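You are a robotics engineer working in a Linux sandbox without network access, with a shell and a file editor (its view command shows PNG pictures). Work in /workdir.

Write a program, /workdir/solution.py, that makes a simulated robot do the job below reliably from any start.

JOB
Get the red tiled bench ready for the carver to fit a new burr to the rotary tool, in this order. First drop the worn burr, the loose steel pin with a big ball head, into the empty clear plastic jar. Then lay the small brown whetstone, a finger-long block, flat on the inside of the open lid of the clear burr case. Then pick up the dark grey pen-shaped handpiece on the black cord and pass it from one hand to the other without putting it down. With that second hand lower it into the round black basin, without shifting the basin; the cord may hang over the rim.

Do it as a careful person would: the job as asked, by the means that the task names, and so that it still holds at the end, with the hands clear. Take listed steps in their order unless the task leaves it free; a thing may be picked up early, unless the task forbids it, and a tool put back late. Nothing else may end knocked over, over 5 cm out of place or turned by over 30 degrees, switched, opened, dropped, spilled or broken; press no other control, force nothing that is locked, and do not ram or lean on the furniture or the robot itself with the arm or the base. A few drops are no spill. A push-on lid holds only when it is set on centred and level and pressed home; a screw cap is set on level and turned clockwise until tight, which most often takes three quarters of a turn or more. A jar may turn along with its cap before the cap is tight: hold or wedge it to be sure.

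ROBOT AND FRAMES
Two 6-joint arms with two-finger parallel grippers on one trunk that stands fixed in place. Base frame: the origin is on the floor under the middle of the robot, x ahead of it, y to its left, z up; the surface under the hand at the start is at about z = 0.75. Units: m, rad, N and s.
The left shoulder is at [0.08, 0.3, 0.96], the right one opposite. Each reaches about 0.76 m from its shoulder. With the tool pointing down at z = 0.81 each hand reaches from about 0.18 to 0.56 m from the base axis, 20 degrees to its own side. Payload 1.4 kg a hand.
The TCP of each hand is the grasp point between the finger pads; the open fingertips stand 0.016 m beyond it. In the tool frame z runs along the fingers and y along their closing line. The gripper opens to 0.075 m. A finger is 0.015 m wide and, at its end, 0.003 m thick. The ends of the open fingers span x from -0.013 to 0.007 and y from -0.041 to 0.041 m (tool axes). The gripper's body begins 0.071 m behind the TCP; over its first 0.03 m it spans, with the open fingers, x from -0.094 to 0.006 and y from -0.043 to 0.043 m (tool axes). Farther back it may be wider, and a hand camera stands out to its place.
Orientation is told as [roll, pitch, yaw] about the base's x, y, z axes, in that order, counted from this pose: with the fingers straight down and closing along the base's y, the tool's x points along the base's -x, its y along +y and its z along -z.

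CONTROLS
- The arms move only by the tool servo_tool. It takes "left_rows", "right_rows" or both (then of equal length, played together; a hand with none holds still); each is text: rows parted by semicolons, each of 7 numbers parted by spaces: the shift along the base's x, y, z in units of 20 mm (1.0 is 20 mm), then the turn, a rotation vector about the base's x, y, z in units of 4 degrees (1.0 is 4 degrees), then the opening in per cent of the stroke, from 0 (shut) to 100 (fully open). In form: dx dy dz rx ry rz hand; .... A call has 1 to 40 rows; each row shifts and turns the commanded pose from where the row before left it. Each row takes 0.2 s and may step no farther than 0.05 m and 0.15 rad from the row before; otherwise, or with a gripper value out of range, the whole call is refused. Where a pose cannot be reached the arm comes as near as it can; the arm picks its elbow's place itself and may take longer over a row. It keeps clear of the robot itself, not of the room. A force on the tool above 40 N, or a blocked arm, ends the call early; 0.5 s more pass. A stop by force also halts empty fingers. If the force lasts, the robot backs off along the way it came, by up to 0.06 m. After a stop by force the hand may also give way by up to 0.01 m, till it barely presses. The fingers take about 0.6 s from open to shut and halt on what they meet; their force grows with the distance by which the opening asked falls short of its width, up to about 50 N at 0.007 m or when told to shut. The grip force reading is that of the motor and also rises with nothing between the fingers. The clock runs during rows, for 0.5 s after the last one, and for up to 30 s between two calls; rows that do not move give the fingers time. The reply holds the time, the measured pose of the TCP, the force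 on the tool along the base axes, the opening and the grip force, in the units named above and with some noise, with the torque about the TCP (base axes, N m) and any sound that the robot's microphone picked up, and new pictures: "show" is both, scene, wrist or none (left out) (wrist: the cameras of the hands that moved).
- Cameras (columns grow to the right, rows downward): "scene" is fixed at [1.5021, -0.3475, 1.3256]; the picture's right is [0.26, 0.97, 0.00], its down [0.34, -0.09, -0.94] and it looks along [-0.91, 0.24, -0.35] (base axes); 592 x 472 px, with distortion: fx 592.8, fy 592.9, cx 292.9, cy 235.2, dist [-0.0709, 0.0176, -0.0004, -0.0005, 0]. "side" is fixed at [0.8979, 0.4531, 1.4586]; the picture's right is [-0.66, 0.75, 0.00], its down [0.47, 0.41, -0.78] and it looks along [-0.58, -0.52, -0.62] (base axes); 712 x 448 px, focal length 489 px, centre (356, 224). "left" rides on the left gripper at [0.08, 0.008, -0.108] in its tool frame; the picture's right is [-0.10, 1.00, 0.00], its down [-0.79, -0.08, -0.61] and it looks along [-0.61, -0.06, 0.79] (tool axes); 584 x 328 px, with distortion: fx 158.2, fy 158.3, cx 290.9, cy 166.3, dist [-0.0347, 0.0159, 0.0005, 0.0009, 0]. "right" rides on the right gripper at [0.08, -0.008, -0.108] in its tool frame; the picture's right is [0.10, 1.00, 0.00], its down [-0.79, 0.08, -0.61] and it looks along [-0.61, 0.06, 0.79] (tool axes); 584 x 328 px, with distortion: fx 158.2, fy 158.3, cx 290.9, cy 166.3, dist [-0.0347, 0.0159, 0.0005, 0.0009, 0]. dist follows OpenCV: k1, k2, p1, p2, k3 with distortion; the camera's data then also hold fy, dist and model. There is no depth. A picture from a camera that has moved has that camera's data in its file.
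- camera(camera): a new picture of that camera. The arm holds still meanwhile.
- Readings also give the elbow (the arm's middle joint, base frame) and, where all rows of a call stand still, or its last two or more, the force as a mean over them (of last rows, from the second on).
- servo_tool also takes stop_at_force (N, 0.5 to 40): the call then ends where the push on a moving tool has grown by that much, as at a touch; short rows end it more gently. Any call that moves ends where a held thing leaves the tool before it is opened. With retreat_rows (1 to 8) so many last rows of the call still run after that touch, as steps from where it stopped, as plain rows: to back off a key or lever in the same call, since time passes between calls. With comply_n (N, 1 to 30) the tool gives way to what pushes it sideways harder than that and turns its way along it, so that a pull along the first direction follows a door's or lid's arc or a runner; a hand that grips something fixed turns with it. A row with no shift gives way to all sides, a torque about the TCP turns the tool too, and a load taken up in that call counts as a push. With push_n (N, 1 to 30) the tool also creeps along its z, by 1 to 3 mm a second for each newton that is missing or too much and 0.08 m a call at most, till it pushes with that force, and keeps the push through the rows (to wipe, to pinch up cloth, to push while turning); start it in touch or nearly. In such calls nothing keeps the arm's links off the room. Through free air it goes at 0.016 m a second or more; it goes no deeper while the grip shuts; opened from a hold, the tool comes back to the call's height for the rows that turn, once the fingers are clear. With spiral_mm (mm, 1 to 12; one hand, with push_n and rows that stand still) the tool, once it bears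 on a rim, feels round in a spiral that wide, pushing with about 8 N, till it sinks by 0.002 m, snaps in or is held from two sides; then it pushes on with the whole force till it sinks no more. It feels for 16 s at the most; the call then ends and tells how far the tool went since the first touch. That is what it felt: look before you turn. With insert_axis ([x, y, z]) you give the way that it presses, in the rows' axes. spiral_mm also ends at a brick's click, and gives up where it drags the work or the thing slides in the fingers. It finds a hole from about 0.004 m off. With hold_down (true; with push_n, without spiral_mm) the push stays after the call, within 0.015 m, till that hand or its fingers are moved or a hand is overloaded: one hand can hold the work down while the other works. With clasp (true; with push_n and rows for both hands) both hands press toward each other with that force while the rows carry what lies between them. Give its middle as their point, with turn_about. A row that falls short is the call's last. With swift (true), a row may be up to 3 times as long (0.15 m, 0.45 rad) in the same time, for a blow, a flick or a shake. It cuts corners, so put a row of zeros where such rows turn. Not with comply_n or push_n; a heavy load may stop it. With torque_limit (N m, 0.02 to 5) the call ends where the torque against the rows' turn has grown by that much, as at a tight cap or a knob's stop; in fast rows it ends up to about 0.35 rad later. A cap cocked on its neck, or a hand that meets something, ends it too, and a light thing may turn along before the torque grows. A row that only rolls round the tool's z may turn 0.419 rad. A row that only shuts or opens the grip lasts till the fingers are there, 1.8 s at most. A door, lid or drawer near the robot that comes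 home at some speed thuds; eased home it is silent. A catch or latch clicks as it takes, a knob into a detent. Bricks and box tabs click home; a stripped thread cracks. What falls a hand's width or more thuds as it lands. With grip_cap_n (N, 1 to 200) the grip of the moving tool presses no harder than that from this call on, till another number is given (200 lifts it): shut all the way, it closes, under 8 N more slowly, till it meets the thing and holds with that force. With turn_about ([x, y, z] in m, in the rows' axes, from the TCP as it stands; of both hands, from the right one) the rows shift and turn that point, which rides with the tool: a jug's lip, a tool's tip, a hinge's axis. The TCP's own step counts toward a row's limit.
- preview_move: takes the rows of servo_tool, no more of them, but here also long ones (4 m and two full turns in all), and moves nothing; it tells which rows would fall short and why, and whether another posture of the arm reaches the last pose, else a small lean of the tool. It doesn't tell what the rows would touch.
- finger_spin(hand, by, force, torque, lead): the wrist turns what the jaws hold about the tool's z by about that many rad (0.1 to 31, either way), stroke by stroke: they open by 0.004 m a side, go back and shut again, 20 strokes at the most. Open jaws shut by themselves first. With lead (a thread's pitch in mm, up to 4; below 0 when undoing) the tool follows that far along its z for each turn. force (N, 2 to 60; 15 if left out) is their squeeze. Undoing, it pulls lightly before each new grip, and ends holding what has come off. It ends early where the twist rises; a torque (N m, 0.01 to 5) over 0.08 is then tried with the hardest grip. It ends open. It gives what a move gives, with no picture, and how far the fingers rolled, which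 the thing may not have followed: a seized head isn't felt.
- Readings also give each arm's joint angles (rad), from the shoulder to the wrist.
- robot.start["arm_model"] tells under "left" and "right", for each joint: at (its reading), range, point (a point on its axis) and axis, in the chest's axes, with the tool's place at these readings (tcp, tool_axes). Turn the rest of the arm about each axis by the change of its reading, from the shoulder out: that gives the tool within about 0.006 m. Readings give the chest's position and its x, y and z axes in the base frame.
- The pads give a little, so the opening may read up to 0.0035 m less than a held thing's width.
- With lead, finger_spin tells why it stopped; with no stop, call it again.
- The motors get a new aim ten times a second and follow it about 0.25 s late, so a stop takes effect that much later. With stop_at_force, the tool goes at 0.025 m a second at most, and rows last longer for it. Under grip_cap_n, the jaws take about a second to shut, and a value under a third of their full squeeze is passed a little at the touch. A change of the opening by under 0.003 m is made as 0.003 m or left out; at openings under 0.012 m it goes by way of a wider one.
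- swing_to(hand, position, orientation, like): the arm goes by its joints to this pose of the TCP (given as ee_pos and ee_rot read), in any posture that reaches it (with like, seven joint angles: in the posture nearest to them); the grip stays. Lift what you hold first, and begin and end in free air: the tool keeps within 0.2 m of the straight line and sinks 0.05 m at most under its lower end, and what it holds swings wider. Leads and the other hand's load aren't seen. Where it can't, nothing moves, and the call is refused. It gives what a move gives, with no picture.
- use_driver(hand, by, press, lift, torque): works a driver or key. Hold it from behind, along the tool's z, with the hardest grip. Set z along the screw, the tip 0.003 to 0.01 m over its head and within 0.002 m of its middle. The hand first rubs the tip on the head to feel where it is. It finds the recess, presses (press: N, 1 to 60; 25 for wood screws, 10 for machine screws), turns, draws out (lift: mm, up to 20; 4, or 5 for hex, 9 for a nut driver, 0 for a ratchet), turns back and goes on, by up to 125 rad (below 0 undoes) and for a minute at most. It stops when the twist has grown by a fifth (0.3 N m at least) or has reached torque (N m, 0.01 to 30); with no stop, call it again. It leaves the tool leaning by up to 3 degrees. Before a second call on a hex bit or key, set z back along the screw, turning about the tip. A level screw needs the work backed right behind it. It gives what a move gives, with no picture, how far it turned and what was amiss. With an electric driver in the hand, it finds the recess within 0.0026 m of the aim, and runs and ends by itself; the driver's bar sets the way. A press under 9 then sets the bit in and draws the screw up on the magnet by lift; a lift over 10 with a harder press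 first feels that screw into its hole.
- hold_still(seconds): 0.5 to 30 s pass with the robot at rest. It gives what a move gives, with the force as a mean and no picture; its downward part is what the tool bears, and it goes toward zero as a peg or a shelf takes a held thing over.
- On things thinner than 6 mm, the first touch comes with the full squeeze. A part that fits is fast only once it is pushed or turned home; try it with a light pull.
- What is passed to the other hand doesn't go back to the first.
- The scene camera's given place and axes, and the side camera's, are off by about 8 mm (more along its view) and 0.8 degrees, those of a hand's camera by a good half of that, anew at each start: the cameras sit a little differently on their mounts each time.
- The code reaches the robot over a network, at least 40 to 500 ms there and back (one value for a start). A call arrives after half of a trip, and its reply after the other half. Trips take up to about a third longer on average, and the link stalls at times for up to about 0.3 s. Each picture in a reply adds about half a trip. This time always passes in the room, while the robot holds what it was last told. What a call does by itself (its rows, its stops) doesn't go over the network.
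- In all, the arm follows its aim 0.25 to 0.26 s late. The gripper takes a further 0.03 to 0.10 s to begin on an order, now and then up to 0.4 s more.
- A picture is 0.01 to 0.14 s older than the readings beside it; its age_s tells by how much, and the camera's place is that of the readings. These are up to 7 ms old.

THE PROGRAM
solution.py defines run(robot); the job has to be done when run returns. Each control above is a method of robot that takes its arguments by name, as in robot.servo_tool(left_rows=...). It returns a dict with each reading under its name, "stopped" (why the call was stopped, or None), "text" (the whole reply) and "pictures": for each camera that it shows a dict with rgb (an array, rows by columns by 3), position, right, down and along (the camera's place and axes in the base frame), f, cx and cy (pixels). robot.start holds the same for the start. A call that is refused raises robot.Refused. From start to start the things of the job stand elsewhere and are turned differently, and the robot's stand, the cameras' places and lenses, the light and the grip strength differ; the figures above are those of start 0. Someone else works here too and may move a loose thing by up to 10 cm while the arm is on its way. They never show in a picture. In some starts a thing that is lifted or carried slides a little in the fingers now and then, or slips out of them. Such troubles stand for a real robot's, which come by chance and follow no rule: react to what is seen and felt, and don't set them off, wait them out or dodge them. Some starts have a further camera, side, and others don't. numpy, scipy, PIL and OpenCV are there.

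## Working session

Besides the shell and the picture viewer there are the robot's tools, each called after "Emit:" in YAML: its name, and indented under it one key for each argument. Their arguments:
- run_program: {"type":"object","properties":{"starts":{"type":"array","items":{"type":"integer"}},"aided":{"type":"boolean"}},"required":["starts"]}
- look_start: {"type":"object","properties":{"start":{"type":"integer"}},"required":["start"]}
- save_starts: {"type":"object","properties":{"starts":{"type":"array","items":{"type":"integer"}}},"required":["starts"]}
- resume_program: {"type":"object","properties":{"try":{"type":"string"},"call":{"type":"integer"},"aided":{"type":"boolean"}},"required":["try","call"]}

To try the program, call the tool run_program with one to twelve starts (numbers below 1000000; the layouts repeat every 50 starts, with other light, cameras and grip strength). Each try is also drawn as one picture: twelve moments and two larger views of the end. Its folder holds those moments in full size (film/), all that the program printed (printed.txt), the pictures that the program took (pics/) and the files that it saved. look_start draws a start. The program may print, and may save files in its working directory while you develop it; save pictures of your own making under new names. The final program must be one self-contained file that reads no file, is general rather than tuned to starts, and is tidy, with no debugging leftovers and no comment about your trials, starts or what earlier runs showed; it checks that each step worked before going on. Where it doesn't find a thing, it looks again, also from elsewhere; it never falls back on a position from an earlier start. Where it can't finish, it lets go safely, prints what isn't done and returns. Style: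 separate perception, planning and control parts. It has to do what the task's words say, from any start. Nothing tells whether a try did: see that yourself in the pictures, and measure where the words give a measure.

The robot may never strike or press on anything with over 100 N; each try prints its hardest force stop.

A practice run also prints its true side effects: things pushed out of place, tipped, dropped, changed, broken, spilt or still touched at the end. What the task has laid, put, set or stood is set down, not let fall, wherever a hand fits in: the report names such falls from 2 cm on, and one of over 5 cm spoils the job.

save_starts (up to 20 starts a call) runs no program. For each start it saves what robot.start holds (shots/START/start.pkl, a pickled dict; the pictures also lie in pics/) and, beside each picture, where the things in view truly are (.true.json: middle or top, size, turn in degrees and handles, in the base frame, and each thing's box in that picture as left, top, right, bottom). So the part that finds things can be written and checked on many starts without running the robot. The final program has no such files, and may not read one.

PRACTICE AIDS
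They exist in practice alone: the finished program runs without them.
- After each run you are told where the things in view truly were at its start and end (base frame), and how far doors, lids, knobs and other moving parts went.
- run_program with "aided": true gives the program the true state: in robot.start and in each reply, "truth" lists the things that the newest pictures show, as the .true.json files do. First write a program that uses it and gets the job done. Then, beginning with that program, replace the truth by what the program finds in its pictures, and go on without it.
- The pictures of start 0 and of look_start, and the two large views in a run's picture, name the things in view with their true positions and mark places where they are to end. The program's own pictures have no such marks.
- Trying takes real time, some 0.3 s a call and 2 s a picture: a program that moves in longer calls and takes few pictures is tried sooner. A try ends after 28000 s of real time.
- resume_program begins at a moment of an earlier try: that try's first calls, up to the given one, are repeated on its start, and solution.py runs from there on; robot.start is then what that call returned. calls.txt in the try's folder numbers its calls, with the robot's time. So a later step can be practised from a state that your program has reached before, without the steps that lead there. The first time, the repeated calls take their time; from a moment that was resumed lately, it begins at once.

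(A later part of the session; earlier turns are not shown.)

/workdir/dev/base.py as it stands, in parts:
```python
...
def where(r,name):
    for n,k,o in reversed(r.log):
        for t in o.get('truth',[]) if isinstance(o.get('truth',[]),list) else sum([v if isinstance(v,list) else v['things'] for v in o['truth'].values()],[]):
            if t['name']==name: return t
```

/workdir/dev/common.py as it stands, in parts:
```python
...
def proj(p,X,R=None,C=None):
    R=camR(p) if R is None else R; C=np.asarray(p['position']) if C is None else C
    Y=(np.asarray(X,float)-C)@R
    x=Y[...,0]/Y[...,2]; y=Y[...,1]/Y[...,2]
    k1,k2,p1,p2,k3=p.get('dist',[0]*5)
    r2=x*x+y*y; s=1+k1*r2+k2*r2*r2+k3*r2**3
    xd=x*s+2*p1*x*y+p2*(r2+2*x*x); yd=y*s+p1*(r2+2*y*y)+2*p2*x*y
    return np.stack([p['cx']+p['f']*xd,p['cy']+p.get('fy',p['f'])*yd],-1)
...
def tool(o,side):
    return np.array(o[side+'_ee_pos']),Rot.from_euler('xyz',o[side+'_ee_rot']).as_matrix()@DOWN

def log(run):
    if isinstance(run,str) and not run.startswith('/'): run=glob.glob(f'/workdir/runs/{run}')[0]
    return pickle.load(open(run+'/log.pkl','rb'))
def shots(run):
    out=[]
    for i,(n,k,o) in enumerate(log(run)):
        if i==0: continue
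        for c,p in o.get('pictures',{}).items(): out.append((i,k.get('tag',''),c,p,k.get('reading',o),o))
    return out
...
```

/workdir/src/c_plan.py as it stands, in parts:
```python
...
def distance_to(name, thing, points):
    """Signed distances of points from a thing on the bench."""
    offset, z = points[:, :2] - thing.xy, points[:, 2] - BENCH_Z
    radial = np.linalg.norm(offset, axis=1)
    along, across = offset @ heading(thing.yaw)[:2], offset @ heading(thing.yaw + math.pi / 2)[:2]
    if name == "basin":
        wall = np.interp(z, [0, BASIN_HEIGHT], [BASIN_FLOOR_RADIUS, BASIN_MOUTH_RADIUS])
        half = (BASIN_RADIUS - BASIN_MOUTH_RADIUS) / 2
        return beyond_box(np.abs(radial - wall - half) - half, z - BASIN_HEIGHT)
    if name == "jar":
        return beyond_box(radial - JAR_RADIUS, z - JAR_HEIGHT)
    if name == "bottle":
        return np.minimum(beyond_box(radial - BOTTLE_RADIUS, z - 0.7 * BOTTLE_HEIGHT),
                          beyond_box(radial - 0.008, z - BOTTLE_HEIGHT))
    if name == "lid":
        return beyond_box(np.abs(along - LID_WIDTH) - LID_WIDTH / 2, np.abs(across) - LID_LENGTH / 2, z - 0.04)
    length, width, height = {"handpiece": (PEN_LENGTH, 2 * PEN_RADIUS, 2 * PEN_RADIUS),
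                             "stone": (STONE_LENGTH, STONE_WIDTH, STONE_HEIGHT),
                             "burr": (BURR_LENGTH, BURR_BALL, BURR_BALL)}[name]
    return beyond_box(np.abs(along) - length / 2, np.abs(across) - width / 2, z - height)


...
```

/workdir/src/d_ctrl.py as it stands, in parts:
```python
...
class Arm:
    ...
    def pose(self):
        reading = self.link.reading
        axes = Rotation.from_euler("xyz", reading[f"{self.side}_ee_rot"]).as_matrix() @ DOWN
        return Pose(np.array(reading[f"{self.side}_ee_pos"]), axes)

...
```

View /tmp/g1.png

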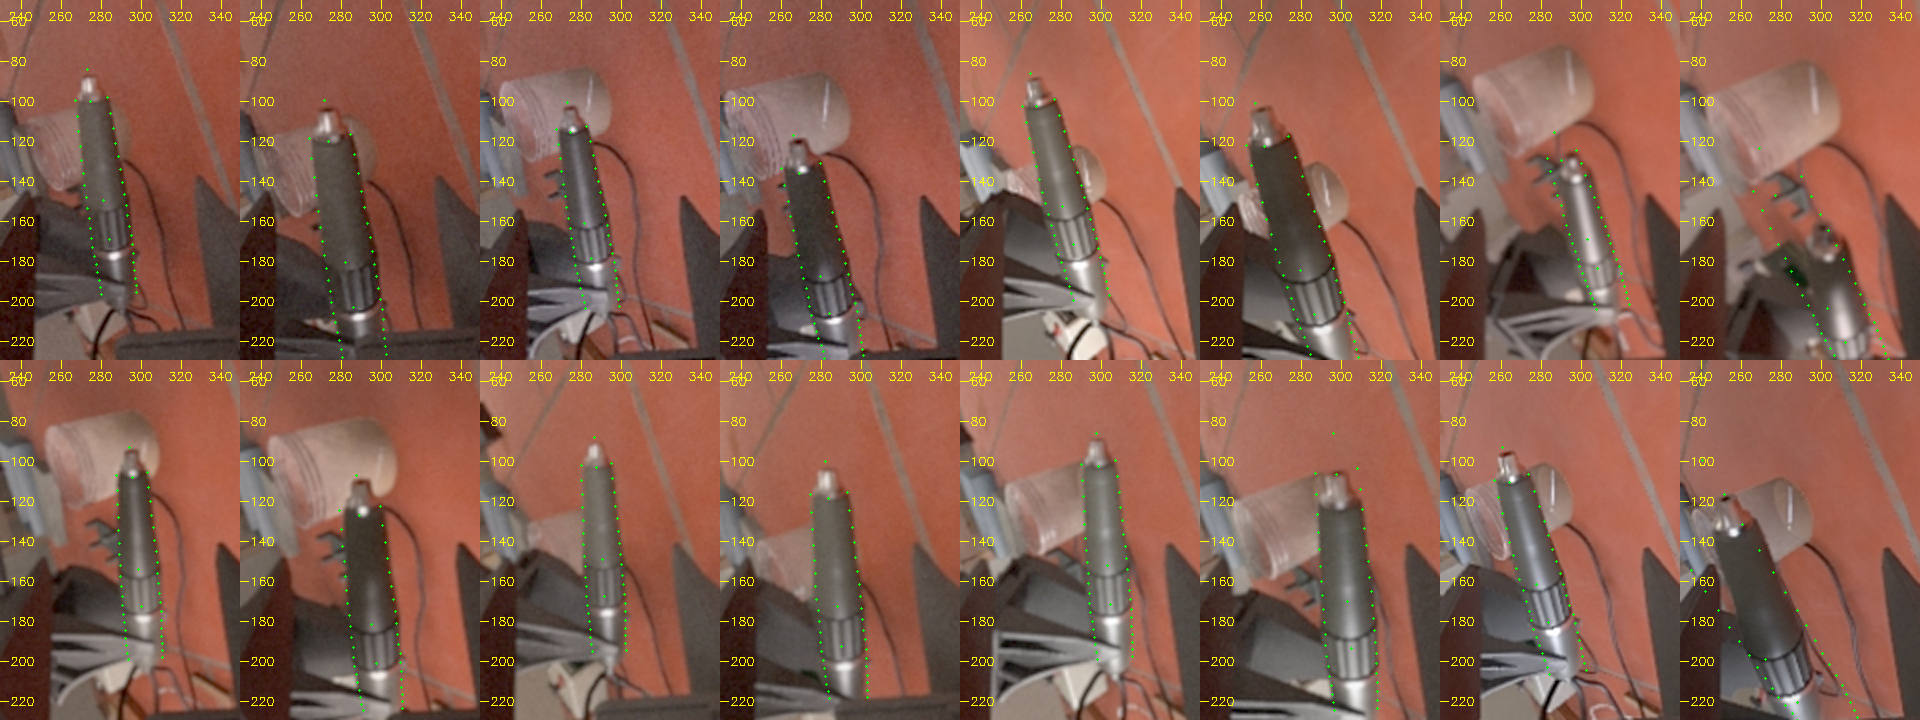

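```bash
cd /workdir && cat > src/a_head.py <<'E'
"""Readies the carver's bench: the worn burr into the jar, the whetstone onto the case's lid, and the
handpiece from one hand to the other and into the basin.

Everything is found with the hand cameras, and looked at again from close by before it is touched.
"""
import copy
import math
from dataclasses import dataclass

import cv2
import numpy as np
from scipy.optimize import least_squares
from scipy.spatial.transform import Rotation

# Sizes of the things (m).
BENCH_Z = 0.75
BURR_LENGTH, BURR_SHANK, BURR_BALL = 0.052, 0.003, 0.007
JAR_RADIUS, JAR_HEIGHT = 0.04, 0.094
STONE_LENGTH, STONE_WIDTH, STONE_HEIGHT = 0.078, 0.028, 0.014
LID_LENGTH, LID_WIDTH, LID_FLOOR, RACK_HEIGHT = 0.116, 0.074, 0.004, 0.04
PEN_LENGTH, PEN_RADIUS = 0.156, 0.0135
PEN_PROFILE = ([-0.065, -0.013, 0.015, 0.025], [0.008, 0.0115, 0.0125, PEN_RADIUS])
BASIN_RADIUS, BASIN_HEIGHT, BASIN_FLOOR, BASIN_FLOOR_RADIUS, BASIN_MOUTH_RADIUS = 0.113, 0.072, 0.004, 0.082, 0.102
BOTTLE_RADIUS, BOTTLE_HEIGHT = 0.018, 0.098

# What the things take up: radius and height, or the span along their x, half their width, and height.
ROUND_BULK = {"jar": (JAR_RADIUS, JAR_HEIGHT), "basin": (BASIN_RADIUS, BASIN_HEIGHT),
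              "bottle": (BOTTLE_RADIUS, BOTTLE_HEIGHT)}
OBLONG_BULK = {"burr": (-BURR_LENGTH / 2, BURR_LENGTH / 2, BURR_BALL / 2, BURR_BALL),
               "stone": (-STONE_LENGTH / 2, STONE_LENGTH / 2, STONE_WIDTH / 2, STONE_HEIGHT),
               "handpiece": (-PEN_LENGTH / 2, PEN_LENGTH / 2, PEN_RADIUS, 2 * PEN_RADIUS),
               "lid": (LID_WIDTH / 2, 1.5 * LID_WIDTH, LID_LENGTH / 2, RACK_HEIGHT)}

# The hand (m, tool frame).
STROKE = 0.075
TIP = 0.016
FINGER_DEPTH = [-0.07, -0.062, -0.045, -0.02, 0.0, TIP]
FINGER_FRONT = [-0.098, -0.098, -0.062, -0.034, -0.016, -0.008]
FINGER_THICKNESS = [0.026, 0.026, 0.022, 0.013, 0.006, 0.003]
FINGER_BACK = 0.007

DOWN = np.diag([-1.0, 1.0, -1.0])
AHEAD, LEFT, UP = np.eye(3)


class Setback(Exception):
    """An attempt at a step has failed; the step may be tried again."""


# ----------------------------------------------------------------------------------------------
# Geometry
# ----------------------------------------------------------------------------------------------

def turn(vector):
    return Rotation.from_rotvec(vector).as_matrix()


def turn_vector(matrix):
    return Rotation.from_matrix(matrix).as_rotvec()


def unit(vector):
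    return vector / np.linalg.norm(vector)


def heading(yaw):
    return np.array([math.cos(yaw), math.sin(yaw), 0.0])


def circle(count):
    return np.array([heading(2 * math.pi * k / count) for k in range(count)])


def wrapped(angle, period=2 * math.pi):
    return (angle + period / 2) % period - period / 2


def at_height(xy, z):
    return np.array([xy[0], xy[1], z])


def box_corners(xs, ys, zs):
    return np.array([(x, y, z) for x in xs for y in ys for z in zs])


def slant(yaw=0.0, pitch=0.0, roll=0.0):
    """Axes whose x is raised by pitch, which are then rolled about the level x and turned by yaw."""
    return turn(yaw * UP) @ turn(roll * AHEAD) @ turn(-pitch * LEFT)


def attitude(yaw=0.0, pitch=0.0, roll=0.0):
    """Tool axes: the fingers swing ahead by pitch, then leftward by roll, and all turns by yaw."""
    return slant(yaw, pitch, roll) @ DOWN


def lean_and_yaw(axes):
    """Splits tool axes into the shortest turn from straight down and the yaw that goes before it."""
    normal = np.cross(-UP, axes[:, 2])
    size = np.linalg.norm(normal)
    lean = normal / size * math.atan2(size, -axes[2, 2]) if size > 1e-9 else np.zeros(3)
    upright = turn(-lean) @ axes
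    return lean, math.atan2(-upright[1, 0], -upright[0, 0])


@dataclass
class Pose:
    position: np.ndarray
    axes: np.ndarray

    def to_base(self, points):
        return np.asarray(points) @ self.axes.T + self.position

    def to_local(self, points):
        return (np.asarray(points) - self.position) @ self.axes

    def __matmul__(self, local):
        """Where a pose is that is given in this one's frame."""
        return Pose(self.to_base(local.position), self.axes @ local.axes)

    @property
    def inverse(self):
        return Pose(-self.position @ self.axes, self.axes.T)

    def shifted(self, shift):
        return Pose(self.position + shift, self.axes)

    def moved(self, local_shift):
        return self.shifted(self.axes @ local_shift)

    def backed_off(self, distance):
        return self.moved(-distance * UP)

    def raised_to(self, height):
        return self.shifted(max(0.0, height - self.position[2]) * UP)

    def towards(self, other, share):
        """The tool's pose part way to another; the yaw never passes through the wrist's blind side."""
        (lean0, yaw0), (lean1, yaw1) = lean_and_yaw(self.axes), lean_and_yaw(other.axes)
        axes = turn(lean0 + share * (lean1 - lean0)) @ attitude(yaw0 + share * (yaw1 - yaw0))
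        return Pose(self.position + share * (other.position - self.position), axes)


BENCH = Pose(BENCH_Z * UP, np.eye(3))


@dataclass
class Thing:
    """A thing on a plane: its middle (x, y), the way its x points, how well it matched, and how far
    above the plane it seems to stand."""
    xy: np.ndarray
    yaw: float = 0.0
    score: float = 0.0
    rise: float = 0.0

    def on(self, plane=BENCH):
        """The frame at the middle of its foot."""
        return plane @ Pose(at_height(self.xy, self.rise), slant(self.yaw))

    def apart(self, other):
        return float(np.linalg.norm(self.xy - other.xy))


def finger_points(opening):
    """Points on the hull of each of the two fingers, in the tool frame."""
    depth = np.linspace(-0.07, TIP, 10)
    front = np.interp(depth, FINGER_DEPTH, FINGER_FRONT)
    thickness = np.interp(depth, FINGER_DEPTH, FINGER_THICKNESS)
    return [np.array([(x, side * (opening / 2 + y), z) for z, far, thick in zip(depth, front, thickness)
                      for x in np.linspace(far, FINGER_BACK, 2 + int(-far / 0.015)) for y in (0, thick)])
            for side in (-1, 1)]


def bulk_points(name):
    """Points on the hull of a thing, in its own frame."""
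    if name in ROUND_BULK:
        radius, height = ROUND_BULK[name]
        return np.vstack([radius * circle(16) + z * UP for z in (0, height)])
    back, front, half_width, height = OBLONG_BULK[name]
    return box_corners(np.linspace(back, front, 5), (-half_width, half_width), (0, height))
E
cat > src/b_perc.py <<'E'


# ----------------------------------------------------------------------------------------------
# Perception
# ----------------------------------------------------------------------------------------------

class View:
    """A hand camera's picture, as channels in which things stand out from the red bench.

    pale is high where a pixel isn't red, whatever its brightness; dull also grows with darkness;
    busy is high on fine texture.
    """

    def __init__(self, picture, pose, opening):
        self.picture, self.pose, self.opening = picture, pose, opening
        self.axes = np.column_stack([picture[key] for key in ("right", "down", "along")])
        self.position = np.array(picture["position"], float)
        red, green, blue = cv2.split(np.log(cv2.GaussianBlur(picture["rgb"].astype(np.float32), (0, 0), 0.6) + 10))
        pale = (green + blue) / 2 - red
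        busy = np.log(cv2.GaussianBlur(np.abs(red - cv2.GaussianBlur(red, (0, 0), 1.5)), (0, 0), 2.5) + 0.01)
        self.channels = {"pale": pale, "dull": pale - 0.6 * red, "dark": -red, "bright": (green + blue) / 2,
                         "yellow": green - blue, "busy": busy}

    def pixels(self, points):
        """Where points of the base frame show; far outside the picture for those out of its field."""
        local = (points - self.position) @ self.axes
        depth = np.maximum(local[..., 2], 0.3 * np.hypot(local[..., 0], local[..., 1]) + 1e-6)
        x, y = local[..., 0] / depth, local[..., 1] / depth
        k1, k2, p1, p2, k3 = self.picture.get("dist", [0.0] * 5)
        r2 = x * x + y * y
        gain = 1 + r2 * (k1 + r2 * (k2 + r2 * k3))
        column = self.picture["f"] * (x * gain + 2 * p1 * x * y + p2 * (r2 + 2 * x * x))
        row = self.picture.get("fy", self.picture["f"]) * (y * gain + p1 * (r2 + 2 * y * y) + 2 * p2 * x * y)
        return np.stack([column + self.picture["cx"], row + self.picture["cy"]], -1)

    def sample(self, channel, points):
        """The channel at a 2-D array of points; NaN where nothing is seen."""
        return cv2.remap(self.channels[channel], self.pixels(points).astype(np.float32), None, cv2.INTER_LINEAR,
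                         borderValue=math.nan)

    def without(self, *hulls):
        """The view with the convex hulls of some sets of points blanked out."""
        mask = np.zeros(self.picture["rgb"].shape[:2], np.uint8)
        for points in hulls:
            hull = cv2.convexHull(np.round(self.pixels(points)).astype(np.int32))
            cv2.fillConvexPoly(mask, hull, 1)
            cv2.polylines(mask, [hull], True, 1, 3)
        view = copy.copy(self)
        view.channels = {name: np.where(mask, np.float32(math.nan), values) for name, values in self.channels.items()}
        return view

    def mounted(self, mount):
        """The view from where the camera really sits on the hand, with the hand blanked out."""
        view = copy.copy(self)
        view.position = self.position + self.pose.axes @ mount
        body = box_corners((-0.094, 0.008), (-0.052, 0.052), (-0.13, -0.062))
        return view.without(*[self.pose.to_base(part) for part in (body, *finger_points(self.opening))])


def camera_mount(views):
    """How far a camera sits from its given place, in the tool frame, from where it sees the open fingers."""
    ticks = np.arange(-0.018, 0.0181, 0.0012)
    shifts = box_corners(ticks, ticks, ticks)
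    contrasts = []
    for view in views:
        edges, normals = [], []
        for side in (-1, 1):
            face = side * (view.opening / 2 + 0.0007)
            for z in np.linspace(-0.02, 0.012, 6):
                edges += [(0.005, face + side * np.interp(z, FINGER_DEPTH, FINGER_THICKNESS), z),
                          (np.interp(z, FINGER_DEPTH, FINGER_FRONT), face, z)]
                normals += [(0, side, 0.6), (0, -side, 0)]
            edges += [(0.005, face + side * 0.001, TIP - 0.003)] * 2
            normals += [(0.8, 0, 0.6)] * 2
        inner, outer = (view.sample("dark", view.pose.to_base(edges + gap * np.array(normals) - shifts[:, None]))
                        for gap in (-0.0012, 0.0012))
        contrasts.append(np.nan_to_num(inner - outer))
    fit = 2 * np.tanh(np.max(contrasts, axis=0) / 0.5).sum(axis=1) - ((shifts / 0.012) ** 2).sum(axis=1)
    weights = np.exp(fit - fit.max())
    return weights @ shifts / weights.sum()


@dataclass
class Edge:
    """A stretch of a thing's outline: the channel is higher at the inner points than at the outer ones.

    With several levels the channel's least value over them counts, which leaves an upright thing's footprint.
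    """
    channel: str
    inner: np.ndarray
    outer: np.ndarray
    levels: tuple
    contrast: float
    bias: float = 0.0


@dataclass
class Outline:
    """What a thing looks like from above, how finely it is searched for, and what fit counts as found."""
    edges: list
    step: float
    least_score: float
    period: float = 0.0
    yaw_step: float = 0.0


def straight_edge(channel, start, end, inset, outset, levels, contrast, count=7):
    """An edge that runs anticlockwise round the thing."""
    points = np.linspace(start, end, count)
    normal = unit(np.array([end[1] - start[1], start[0] - end[0]]))
    return Edge(channel, points - inset * normal, points + outset * normal, levels, contrast)


def round_edges(channel, inner, outer, levels, contrast):
    return [Edge(channel, inner * arc, outer * arc, levels, contrast) for arc in np.split(circle(36)[:, :2], 4)]


def burr_outline():
    """A thin line that stops at both ends, unlike the joints between the tiles."""
    level, half = (BURR_SHANK,), BURR_LENGTH / 2 - 0.004
    edges = []
    for side in (-1, 1):
        end = np.array([(side * (half - inset), 0) for inset in (0, 0.004, 0.008)])
        beyond = end + (side * 0.017, 0)
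        beside = np.vstack([beyond + (0, 0.009), beyond - (0, 0.009)])
        edges += [straight_edge("pale", (-side * half, 0), (side * half, 0), 0, 0.0055, level, 0.15),
                  Edge("pale", end, beyond, level, 0.15),
                  Edge("pale", beside, np.vstack([beyond, beyond]), level, 0.08, bias=0.14)]
    return Outline(edges, 0.0015, 0.84, math.pi, math.radians(6))


def burr_in_jar_outline():
    half, level = BURR_LENGTH / 2 - 0.006, (BURR_BALL,)
    edges = [straight_edge("bright", (-side * half, 0), (side * half, 0), 0, 0.005, level, 0.1) for side in (-1, 1)]
    return Outline(edges, 0.0015, 0.7, math.pi, math.radians(6))


def stone_outline():
    x, y, gap = STONE_LENGTH / 2, STONE_WIDTH / 2, 0.0045
    sides = [((gap - x, -y), (x - gap, -y)), ((x - gap, y), (gap - x, y)),
             ((x, gap - y), (x, y - gap)), ((-x, y - gap), (-x, gap - y))]
    edges = [straight_edge("dull", *side, gap, gap, (0.0, STONE_HEIGHT), 0.25) for side in sides]
    return Outline(edges, 0.003, 0.68, math.pi, math.radians(7.5))


def lid_outline():
    """The lid's x points over the hinge to the tray, where the rack of burrs makes a fine texture."""
    x, y, gap, level = LID_WIDTH / 2, LID_LENGTH / 2, 0.005, (LID_FLOOR,)
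    sides = [((-x, y - gap), (-x, gap - y)), ((gap - x, -y), (x + 0.02, -y)), ((x + 0.02, y), (gap - x, y))]
    edges = [straight_edge("pale", *side, gap, gap, level, 0.15) for side in sides]
    rack = np.linspace((0.085, -0.035), (0.085, 0.035), 5)
    return Outline(edges + [Edge("busy", rack, rack - (0.09, 0), level, 0.6)], 0.004, 0.5, 2 * math.pi, math.radians(6))


def handpiece_edges(first, last):
    """The nose's end and the flanks up to a station; the handpiece's x points from its nose to its cord."""
    level = (PEN_RADIUS,)
    edges = [Edge("dull", np.array([(-0.061, 0), (-0.061, -0.003), (-0.061, 0.003)]),
                  np.array([(-0.085, 0), (-0.072, -0.008), (-0.072, 0.008)]), level, 0.4)]
    for stations in np.split(np.linspace(first, last, 12), 2):
        radii = np.interp(stations, *PEN_PROFILE)
        edges += [Edge("dull", np.column_stack([stations, side * (radii - 0.004)]),
                       np.column_stack([stations, side * (radii + 0.005)]), level, 0.4) for side in (-1, 1)]
    return edges


def handpiece_outline():
    tail = Edge("dull", np.array([(0.07, -0.007), (0.07, 0.007)]), np.array([(0.094, -0.012), (0.094, 0.012)]),
                (PEN_RADIUS,), 0.4)
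    return Outline(handpiece_edges(-0.062, 0.07) + [tail], 0.003, 0.65, 2 * math.pi, math.radians(4))


OUTLINES = {
    "basin": Outline(round_edges("dull", BASIN_RADIUS - 0.016, BASIN_RADIUS + 0.016, (BASIN_HEIGHT,), 0.6), 0.005, 0.5),
    "lid": lid_outline(),
    "handpiece": handpiece_outline(),
    "jar": Outline(round_edges("pale", JAR_RADIUS - 0.013, JAR_RADIUS + 0.007, (0.0, JAR_HEIGHT), 0.2), 0.003, 0.5),
    "bottle": Outline(round_edges("yellow", 0.004, 0.03, (0.8 * BOTTLE_HEIGHT,), 0.8), 0.003, 0.6),
    "stone": stone_outline(),
    "burr": burr_outline(),
}
BURR_IN_JAR = burr_in_jar_outline()
HANDPIECE_FRONT = Outline(handpiece_edges(-0.062, 0.0), 0.002, 0.55, 2 * math.pi, math.radians(4))
UNSEEN_FIT = 0.3


def outline_scores(view, outline, plane, xs, ys, yaws):
    """How well the outline fits at each yaw and each place of a square grid on the plane, 1 at best."""
    step = xs[1] - xs[0]
    margin = math.ceil(max(np.linalg.norm([*edge.inner, *edge.outer], axis=1).max() for edge in outline.edges) / step)
    ticks = [values[0] + step * np.arange(-margin, len(values) + margin) for values in (xs, ys)]
    ground = plane.to_base(np.concatenate(np.meshgrid(*ticks, [0.0], indexing="ij"), -1))
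    plans = {(channel, levels): np.min([view.sample(channel, ground + z * plane.axes[:, 2]) for z in levels], axis=0)
             for channel, levels in {(edge.channel, edge.levels) for edge in outline.edges}}
    scores = []
    for yaw in yaws:
        rotation = slant(yaw)[:2, :2]
        fits = []
        for edge in outline.edges:
            inner, outer = (np.array([plans[edge.channel, edge.levels][i:i + len(xs), j:j + len(ys)]
                                      for i, j in np.round(points @ rotation.T / step).astype(int) + margin])
                            for points in (edge.inner, edge.outer))
            contrast = np.tanh((inner - outer + edge.bias) / edge.contrast)
            fits.append(np.where(np.isnan(contrast), UNSEEN_FIT, contrast).mean(axis=0))
        scores.append(0.75 * np.mean(fits, axis=0) + 0.25 * np.min(fits, axis=0))
    return np.array(scores)


def locate(view, outline, around, span, yaw_doubt=math.pi, plane=BENCH):
    """The best fit of an outline on the plane, within span (along x and y) and yaw_doubt of a guess."""
    yaw_doubt = min(yaw_doubt, outline.period / 2)
    yaws = around.yaw + np.linspace(-yaw_doubt, yaw_doubt, 1 + 2 * math.ceil(yaw_doubt / (outline.yaw_step or 1)))
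    xs, ys = (middle + outline.step * np.arange(-count, count + 1)
              for middle, count in zip(around.xy, np.ceil(np.ones(2) * span / outline.step)))
    scores = outline_scores(view, outline, plane, xs, ys, yaws)
    k, i, j = np.unravel_index(scores.argmax(), scores.shape)
    ticks = outline.step * np.linspace(-3, 3, 19)
    xs, ys = xs[i] + ticks, ys[j] + ticks
    yaws = np.unique(yaws[k] + min(outline.yaw_step, yaw_doubt) * np.linspace(-1.5, 1.5, 9))
    scores = outline_scores(view, outline, plane, xs, ys, yaws)
    weights = np.exp((scores - scores.max()) / 0.025)
    weights /= weights.sum()
    return Thing(np.array([weights.sum((0, 2)) @ xs, weights.sum((0, 1)) @ ys]),
                 wrapped(weights.sum((1, 2)) @ yaws), float(scores.max()))


def fit_rim(view, name, thing):
    """Places the jar or the basin in space, by laying the circle of its rim on the picture's edges."""
    radius, height = ROUND_BULK[name]
    channel, reaches = ("pale", (0.012, 0.008, 0.006)) if name == "jar" else ("dull", (0.03, 0.02, 0.012))
    guess = thing.on().shifted(height * UP)
    normals = circle(60)
    if name == "basin":
        facing = ((view.position - guess.to_base(radius * normals)) * (normals - 0.35 * UP)).sum(axis=1) > 0
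        normals = normals[~facing]
    points, steps = radius * normals, np.linspace(-1, 1, 61)

    def moved(change):
        return guess @ Pose(change[:3] * (0.02, 0.02, 0.01), turn(0.06 * np.append(change[3:], 0)))

    def misses(change):
        return strength * ((view.pixels(moved(change).to_base(points)) - found) * across).sum(axis=1)

    best = np.zeros(5)
    for reach in reaches:
        rim = moved(best)
        spokes = rim.to_base(points[:, None] + reach * steps[:, None] * normals[:, None])
        profile = view.sample(channel, spokes)
        drop = np.nan_to_num(profile[:, :-10] - profile[:, 10:])
        found = view.pixels(spokes[np.arange(len(points)), 5 + (drop * (1 - 0.5 * steps[5:-5] ** 2)).argmax(axis=1)])
        strength = np.clip(drop.max(axis=1) / 0.2, 0, 1) * np.isfinite(profile[:, 15:-15]).all(axis=1)
        tangent = view.pixels(rim.to_base(points + 0.001 * np.cross(UP, normals))) - view.pixels(spokes[:, 30])
        across = tangent[:, ::-1] * (1, -1) / (np.linalg.norm(tangent, axis=1, keepdims=True) + 1e-9)
        best = least_squares(lambda change: np.append(np.arcsinh(misses(change) / 0.7), change), best).x
    agreeing = np.mean((strength > 0.5) & (np.abs(misses(best)) < 1.5))
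    middle = moved(best).position
    return Thing(middle[:2], 0.0, (thing.score + agreeing) / 2, middle[2] - BENCH_Z - height)


def facing(view, handpiece):
    """The handpiece's frame, rolled about its axis so that its z points at the camera."""
    axis, centre = handpiece.axes[:, 0], handpiece.to_base(PEN_RADIUS * UP)
    sideways = unit(np.cross(view.position - centre, axis))
    return Pose(centre, np.column_stack([axis, sideways, np.cross(axis, sideways)])).moved(-PEN_RADIUS * UP)


def sight_handpiece(views, guess):
    """The frame of a handpiece in the air, from views on either side of it; None if one doesn't show it."""
    stations = np.array([(-0.06, 0, PEN_RADIUS), (-0.005, 0, PEN_RADIUS)])
    for span, yaw_doubt in ((0.045, 0.6), (0.012, 0.15)):
        sightings = []
        for view in views:
            plane = facing(view, guess)
            match = locate(view, HANDPIECE_FRONT, Thing(np.zeros(2)), span, yaw_doubt, plane)
            if match.score < HANDPIECE_FRONT.least_score:
                return None
            sightings.append(match.on(plane).to_base(stations))
        nose, ring = (crossing([view.position for view in views], points) for points in np.swapaxes(sightings, 0, 1))
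        axis = unit(unit(ring - nose) + 0.5 * guess.axes[:, 0])
        axes = turn(np.cross(guess.axes[:, 0], axis)) @ guess.axes
        guess = Pose((nose + ring) / 2 - axes @ stations.mean(axis=0), axes)
    return guess


def crossing(origins, targets):
    """The point nearest to the lines from some origins through their targets."""
    across = [np.eye(3) - np.outer(ray, ray) for ray in (unit(b - a) for a, b in zip(origins, targets))]
    return np.linalg.solve(sum(across), sum(matrix @ origin for matrix, origin in zip(across, origins)))


def slid_in_hand(view, name, held):
    """Where a thing lies in the hand now, given where it lay; it can only have slid along the fingers' faces."""
    outline = HANDPIECE_FRONT if name == "handpiece" else OUTLINES[name]
    match = locate(view, outline, Thing(np.zeros(2)), (0.025, 0.002), 0.05, view.pose @ held)
    return held.moved(match.xy[0] * AHEAD) if match.score > 0.45 else held


class Scene:
    """Where the things on the bench were last seen."""

    BENCH_X = (0.2, 0.68)
    CORD_SWING = math.radians(80)

    def __init__(self):
        self.things = {}

    def others(self, *names):
        return {name: thing for name, thing in self.things.items() if name not in names}

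    def _match(self, name, view, around, span, yaw_doubt):
        if name == "burr":
            view = view.without(*[thing.on().to_base(bulk_points(other)) for other, thing in self.others(name).items()])
        thing = locate(view, OUTLINES[name], around, span, yaw_doubt)
        if name in ("jar", "basin"):
            thing = fit_rim(view, name, thing)
        return thing if thing.score >= OUTLINES[name].least_score else None

    def search(self, name, views):
        """Looks for a thing on all of the bench that the views show well; nearer sightings count more."""
        sightings = []
        for view in views:
            around = Thing(np.array([np.mean(self.BENCH_X), view.position[1]]))
            thing = self._match(name, view, around, (np.ptp(self.BENCH_X) / 2, 0.28),
                                self.CORD_SWING if name == "handpiece" else math.pi)
            if thing:
                sightings.append((thing.score - 0.4 * np.linalg.norm(thing.xy - view.position[:2]), thing))
        if sightings:
            self.things[name] = max(sightings, key=lambda sighting: sighting[0])[1]
        return bool(sightings)

    def track(self, name, view, span=0.13):
        """Looks for a thing near where it was. Returns it, or None."""
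        last = self.things[name]
        thing = self._match(name, view, Thing(last.xy, last.yaw), span, 0.7 if name in ("handpiece", "lid") else math.pi)
        if thing:
            self.things[name] = thing
        return thing

    def burr_in_jar(self, view):
        return locate(view, BURR_IN_JAR, self.things["jar"], 0.018).score >= BURR_IN_JAR.least_score

    def stone_on_lid(self):
        """Whether all corners of the whetstone lie within the lid."""
        corners = self.things["lid"].on().to_local(self.things["stone"].on().to_base(bulk_points("stone")))
        return bool((np.abs(corners[:, :2]) < (LID_WIDTH / 2 - 0.002, LID_LENGTH / 2 - 0.002)).all())
E
cat > dev/ev.py <<'E'
import sys,time,math,functools,types; sys.path.insert(0,'/workdir/dev')
from common import *
M=types.ModuleType('M'); sys.modules['M']=M
exec(''.join(open(f'/workdir/src/{n}.py').read() for n in('a_head','b_perc')),M.__dict__)
NAMES={'burr':'round burr','jar':'plastic jar','stone':'small whetstone','lid':'burr case lid','handpiece':'rotary handpiece','basin':'black rubber basin','bottle':'glue bottle'}
def mkview(p,rd,c): return M.View(p,M.Pose(*tool(rd,c)),rd[c+'_opening'])
def tru(L,i,name):
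    for rng in (range(i,-1,-1),range(i,len(L))):
        for j in rng:
            for t in L[j][2].get('truth',[]):
                if t['name']==NAMES[name] and (name!='lid' or 'top' in t):
                    yaw=math.radians(t.get('yaw') if t.get('yaw') is not None else -90)
                    if name!='stone': yaw+=math.pi/2
                    return np.array(t.get('centre',t.get('top'))),yaw
def draw(view,outline,th,col=(0,255,0),im=None,plane=None):
    im=view.picture['rgb'].copy() if im is None else im
    F=th.on(plane or M.BENCH)
    for e in outline.edges:
        for z in e.levels:
            P=(e.inner+e.outer)/2
            for u,v in view.pixels(F.to_base(np.c_[P,np.full(len(P),z)])):
                if abs(u)<2000 and abs(v)<2000: cv2.circle(im,(int(round(u)),int(round(v))),0,col,-1)
    return im
@functools.lru_cache(4)
def runinfo(run):
    S=shots(run); L=log(run); o=L[0][2]; mt={}
    for c in('right','left'):
        mt[c]=M.camera_mount([mkview(o['pictures'][c],o,c)]+[mkview(p,rd,c) for i,t,cc,p,rd,_ in S if cc==c][:2])
    return S,L,mt
def getview(run,tag,c,n=0):
    S,L,mt=runinfo(run)
    i,t,cc,p,rd,_=[x for x in S if (x[1]==tag or x[0]==tag) and (c is None or x[2]==c)][n]
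    return mkview(p,rd,cc).mounted(mt[cc]),L,i
RUNS5=[f'005_start{s}' for s in (0,2,3,6,10,19,22,26)]
E
cat > /tmp/a.py <<'E'
import sys; sys.path.insert(0,'/workdir/dev')
from ev import *
for run in RUNS5:
    t0=time.time(); V=[getview(run,t,c)[0] for t in('survey1','survey2') for c in('left','right')]; L=runinfo(run)[1]
    sc=M.Scene(); out=[]
    for name in M.OUTLINES:
        ok=sc.search(name,V); T,yaw=tru(L,8,name)
        if not ok: out.append(f'{name[:4]} none'); continue
        th=sc.things[name]; per=M.OUTLINES[name].period; e=(th.xy-T[:2])*1000
        out.append(f'{name[:4]}{e[0]:4.0f}{e[1]:4.0f}{(math.degrees(M.wrapped(th.yaw-yaw,per)) if per else 0):3.0f} {th.score:.2f}')
    v=getview(run,'jar check','right')[0]; sc.things['jar']=M.Thing(tru(L,40,'jar')[0][:2])
    a=M.locate(v,M.BURR_IN_JAR,sc.things['jar'],0.018).score; b=M.locate(getview(run,'jar near','right')[0],M.BURR_IN_JAR,sc.things['jar'],0.018).score;  c=M.locate(getview(run,'jar far','right')[0],M.BURR_IN_JAR,sc.things['jar'],0.018).score
    print('|'.join(out),f'{time.time()-t0:.0f}s injar {a:.2f} {b:.2f} {c:.2f}')
E
python /tmp/a.py
```

```text
basi  -7  -7  0 0.96|lid  -5   1 -1 0.95|hand  -9  -3 -0 0.93|jar  -6  -0  0 0.84|bott -12 -19  0 0.93|ston  -3  -2 -1 0.95|burr -10  -3  2 0.98 3s injar 1.00 0.48 0.98
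basi   7  -1  0 0.72|lid   4   1 -0 0.95|hand  -4   7  3 0.88|jar   5  -1  0 0.68|bott  -5 -17  0 0.91|ston   2  -1 -0 0.97|burr  -4   1  6 0.99 3s injar 1.00 0.57 0.99
basi   8   2  0 0.82|lid  -5  -0  3 0.83|hand   0 -11 -1 0.84|jar  -5  -4  0 0.70|bott -37 -21  0 0.92|ston -11  -5  2 0.72|burr   3  -8  2 0.98 3s injar 0.95 0.57 0.97
basi   6  -8  0 0.66|lid -24  -3  5 0.91|hand  11   1  3 0.91|jar  14   1  0 0.83|bott -43 -34  0 0.91|ston -27 -15  4 0.86|burr   7   6  6 0.98 3s injar 1.00 0.49 0.96Traceback (most recent call last):
  File "/tmp/a.py", line 7, in <module>
    ok=sc.search(name,V); T,yaw=tru(L,8,name)
                          ^^^^^
TypeError: cannot unpack non-iterable NoneType object
```

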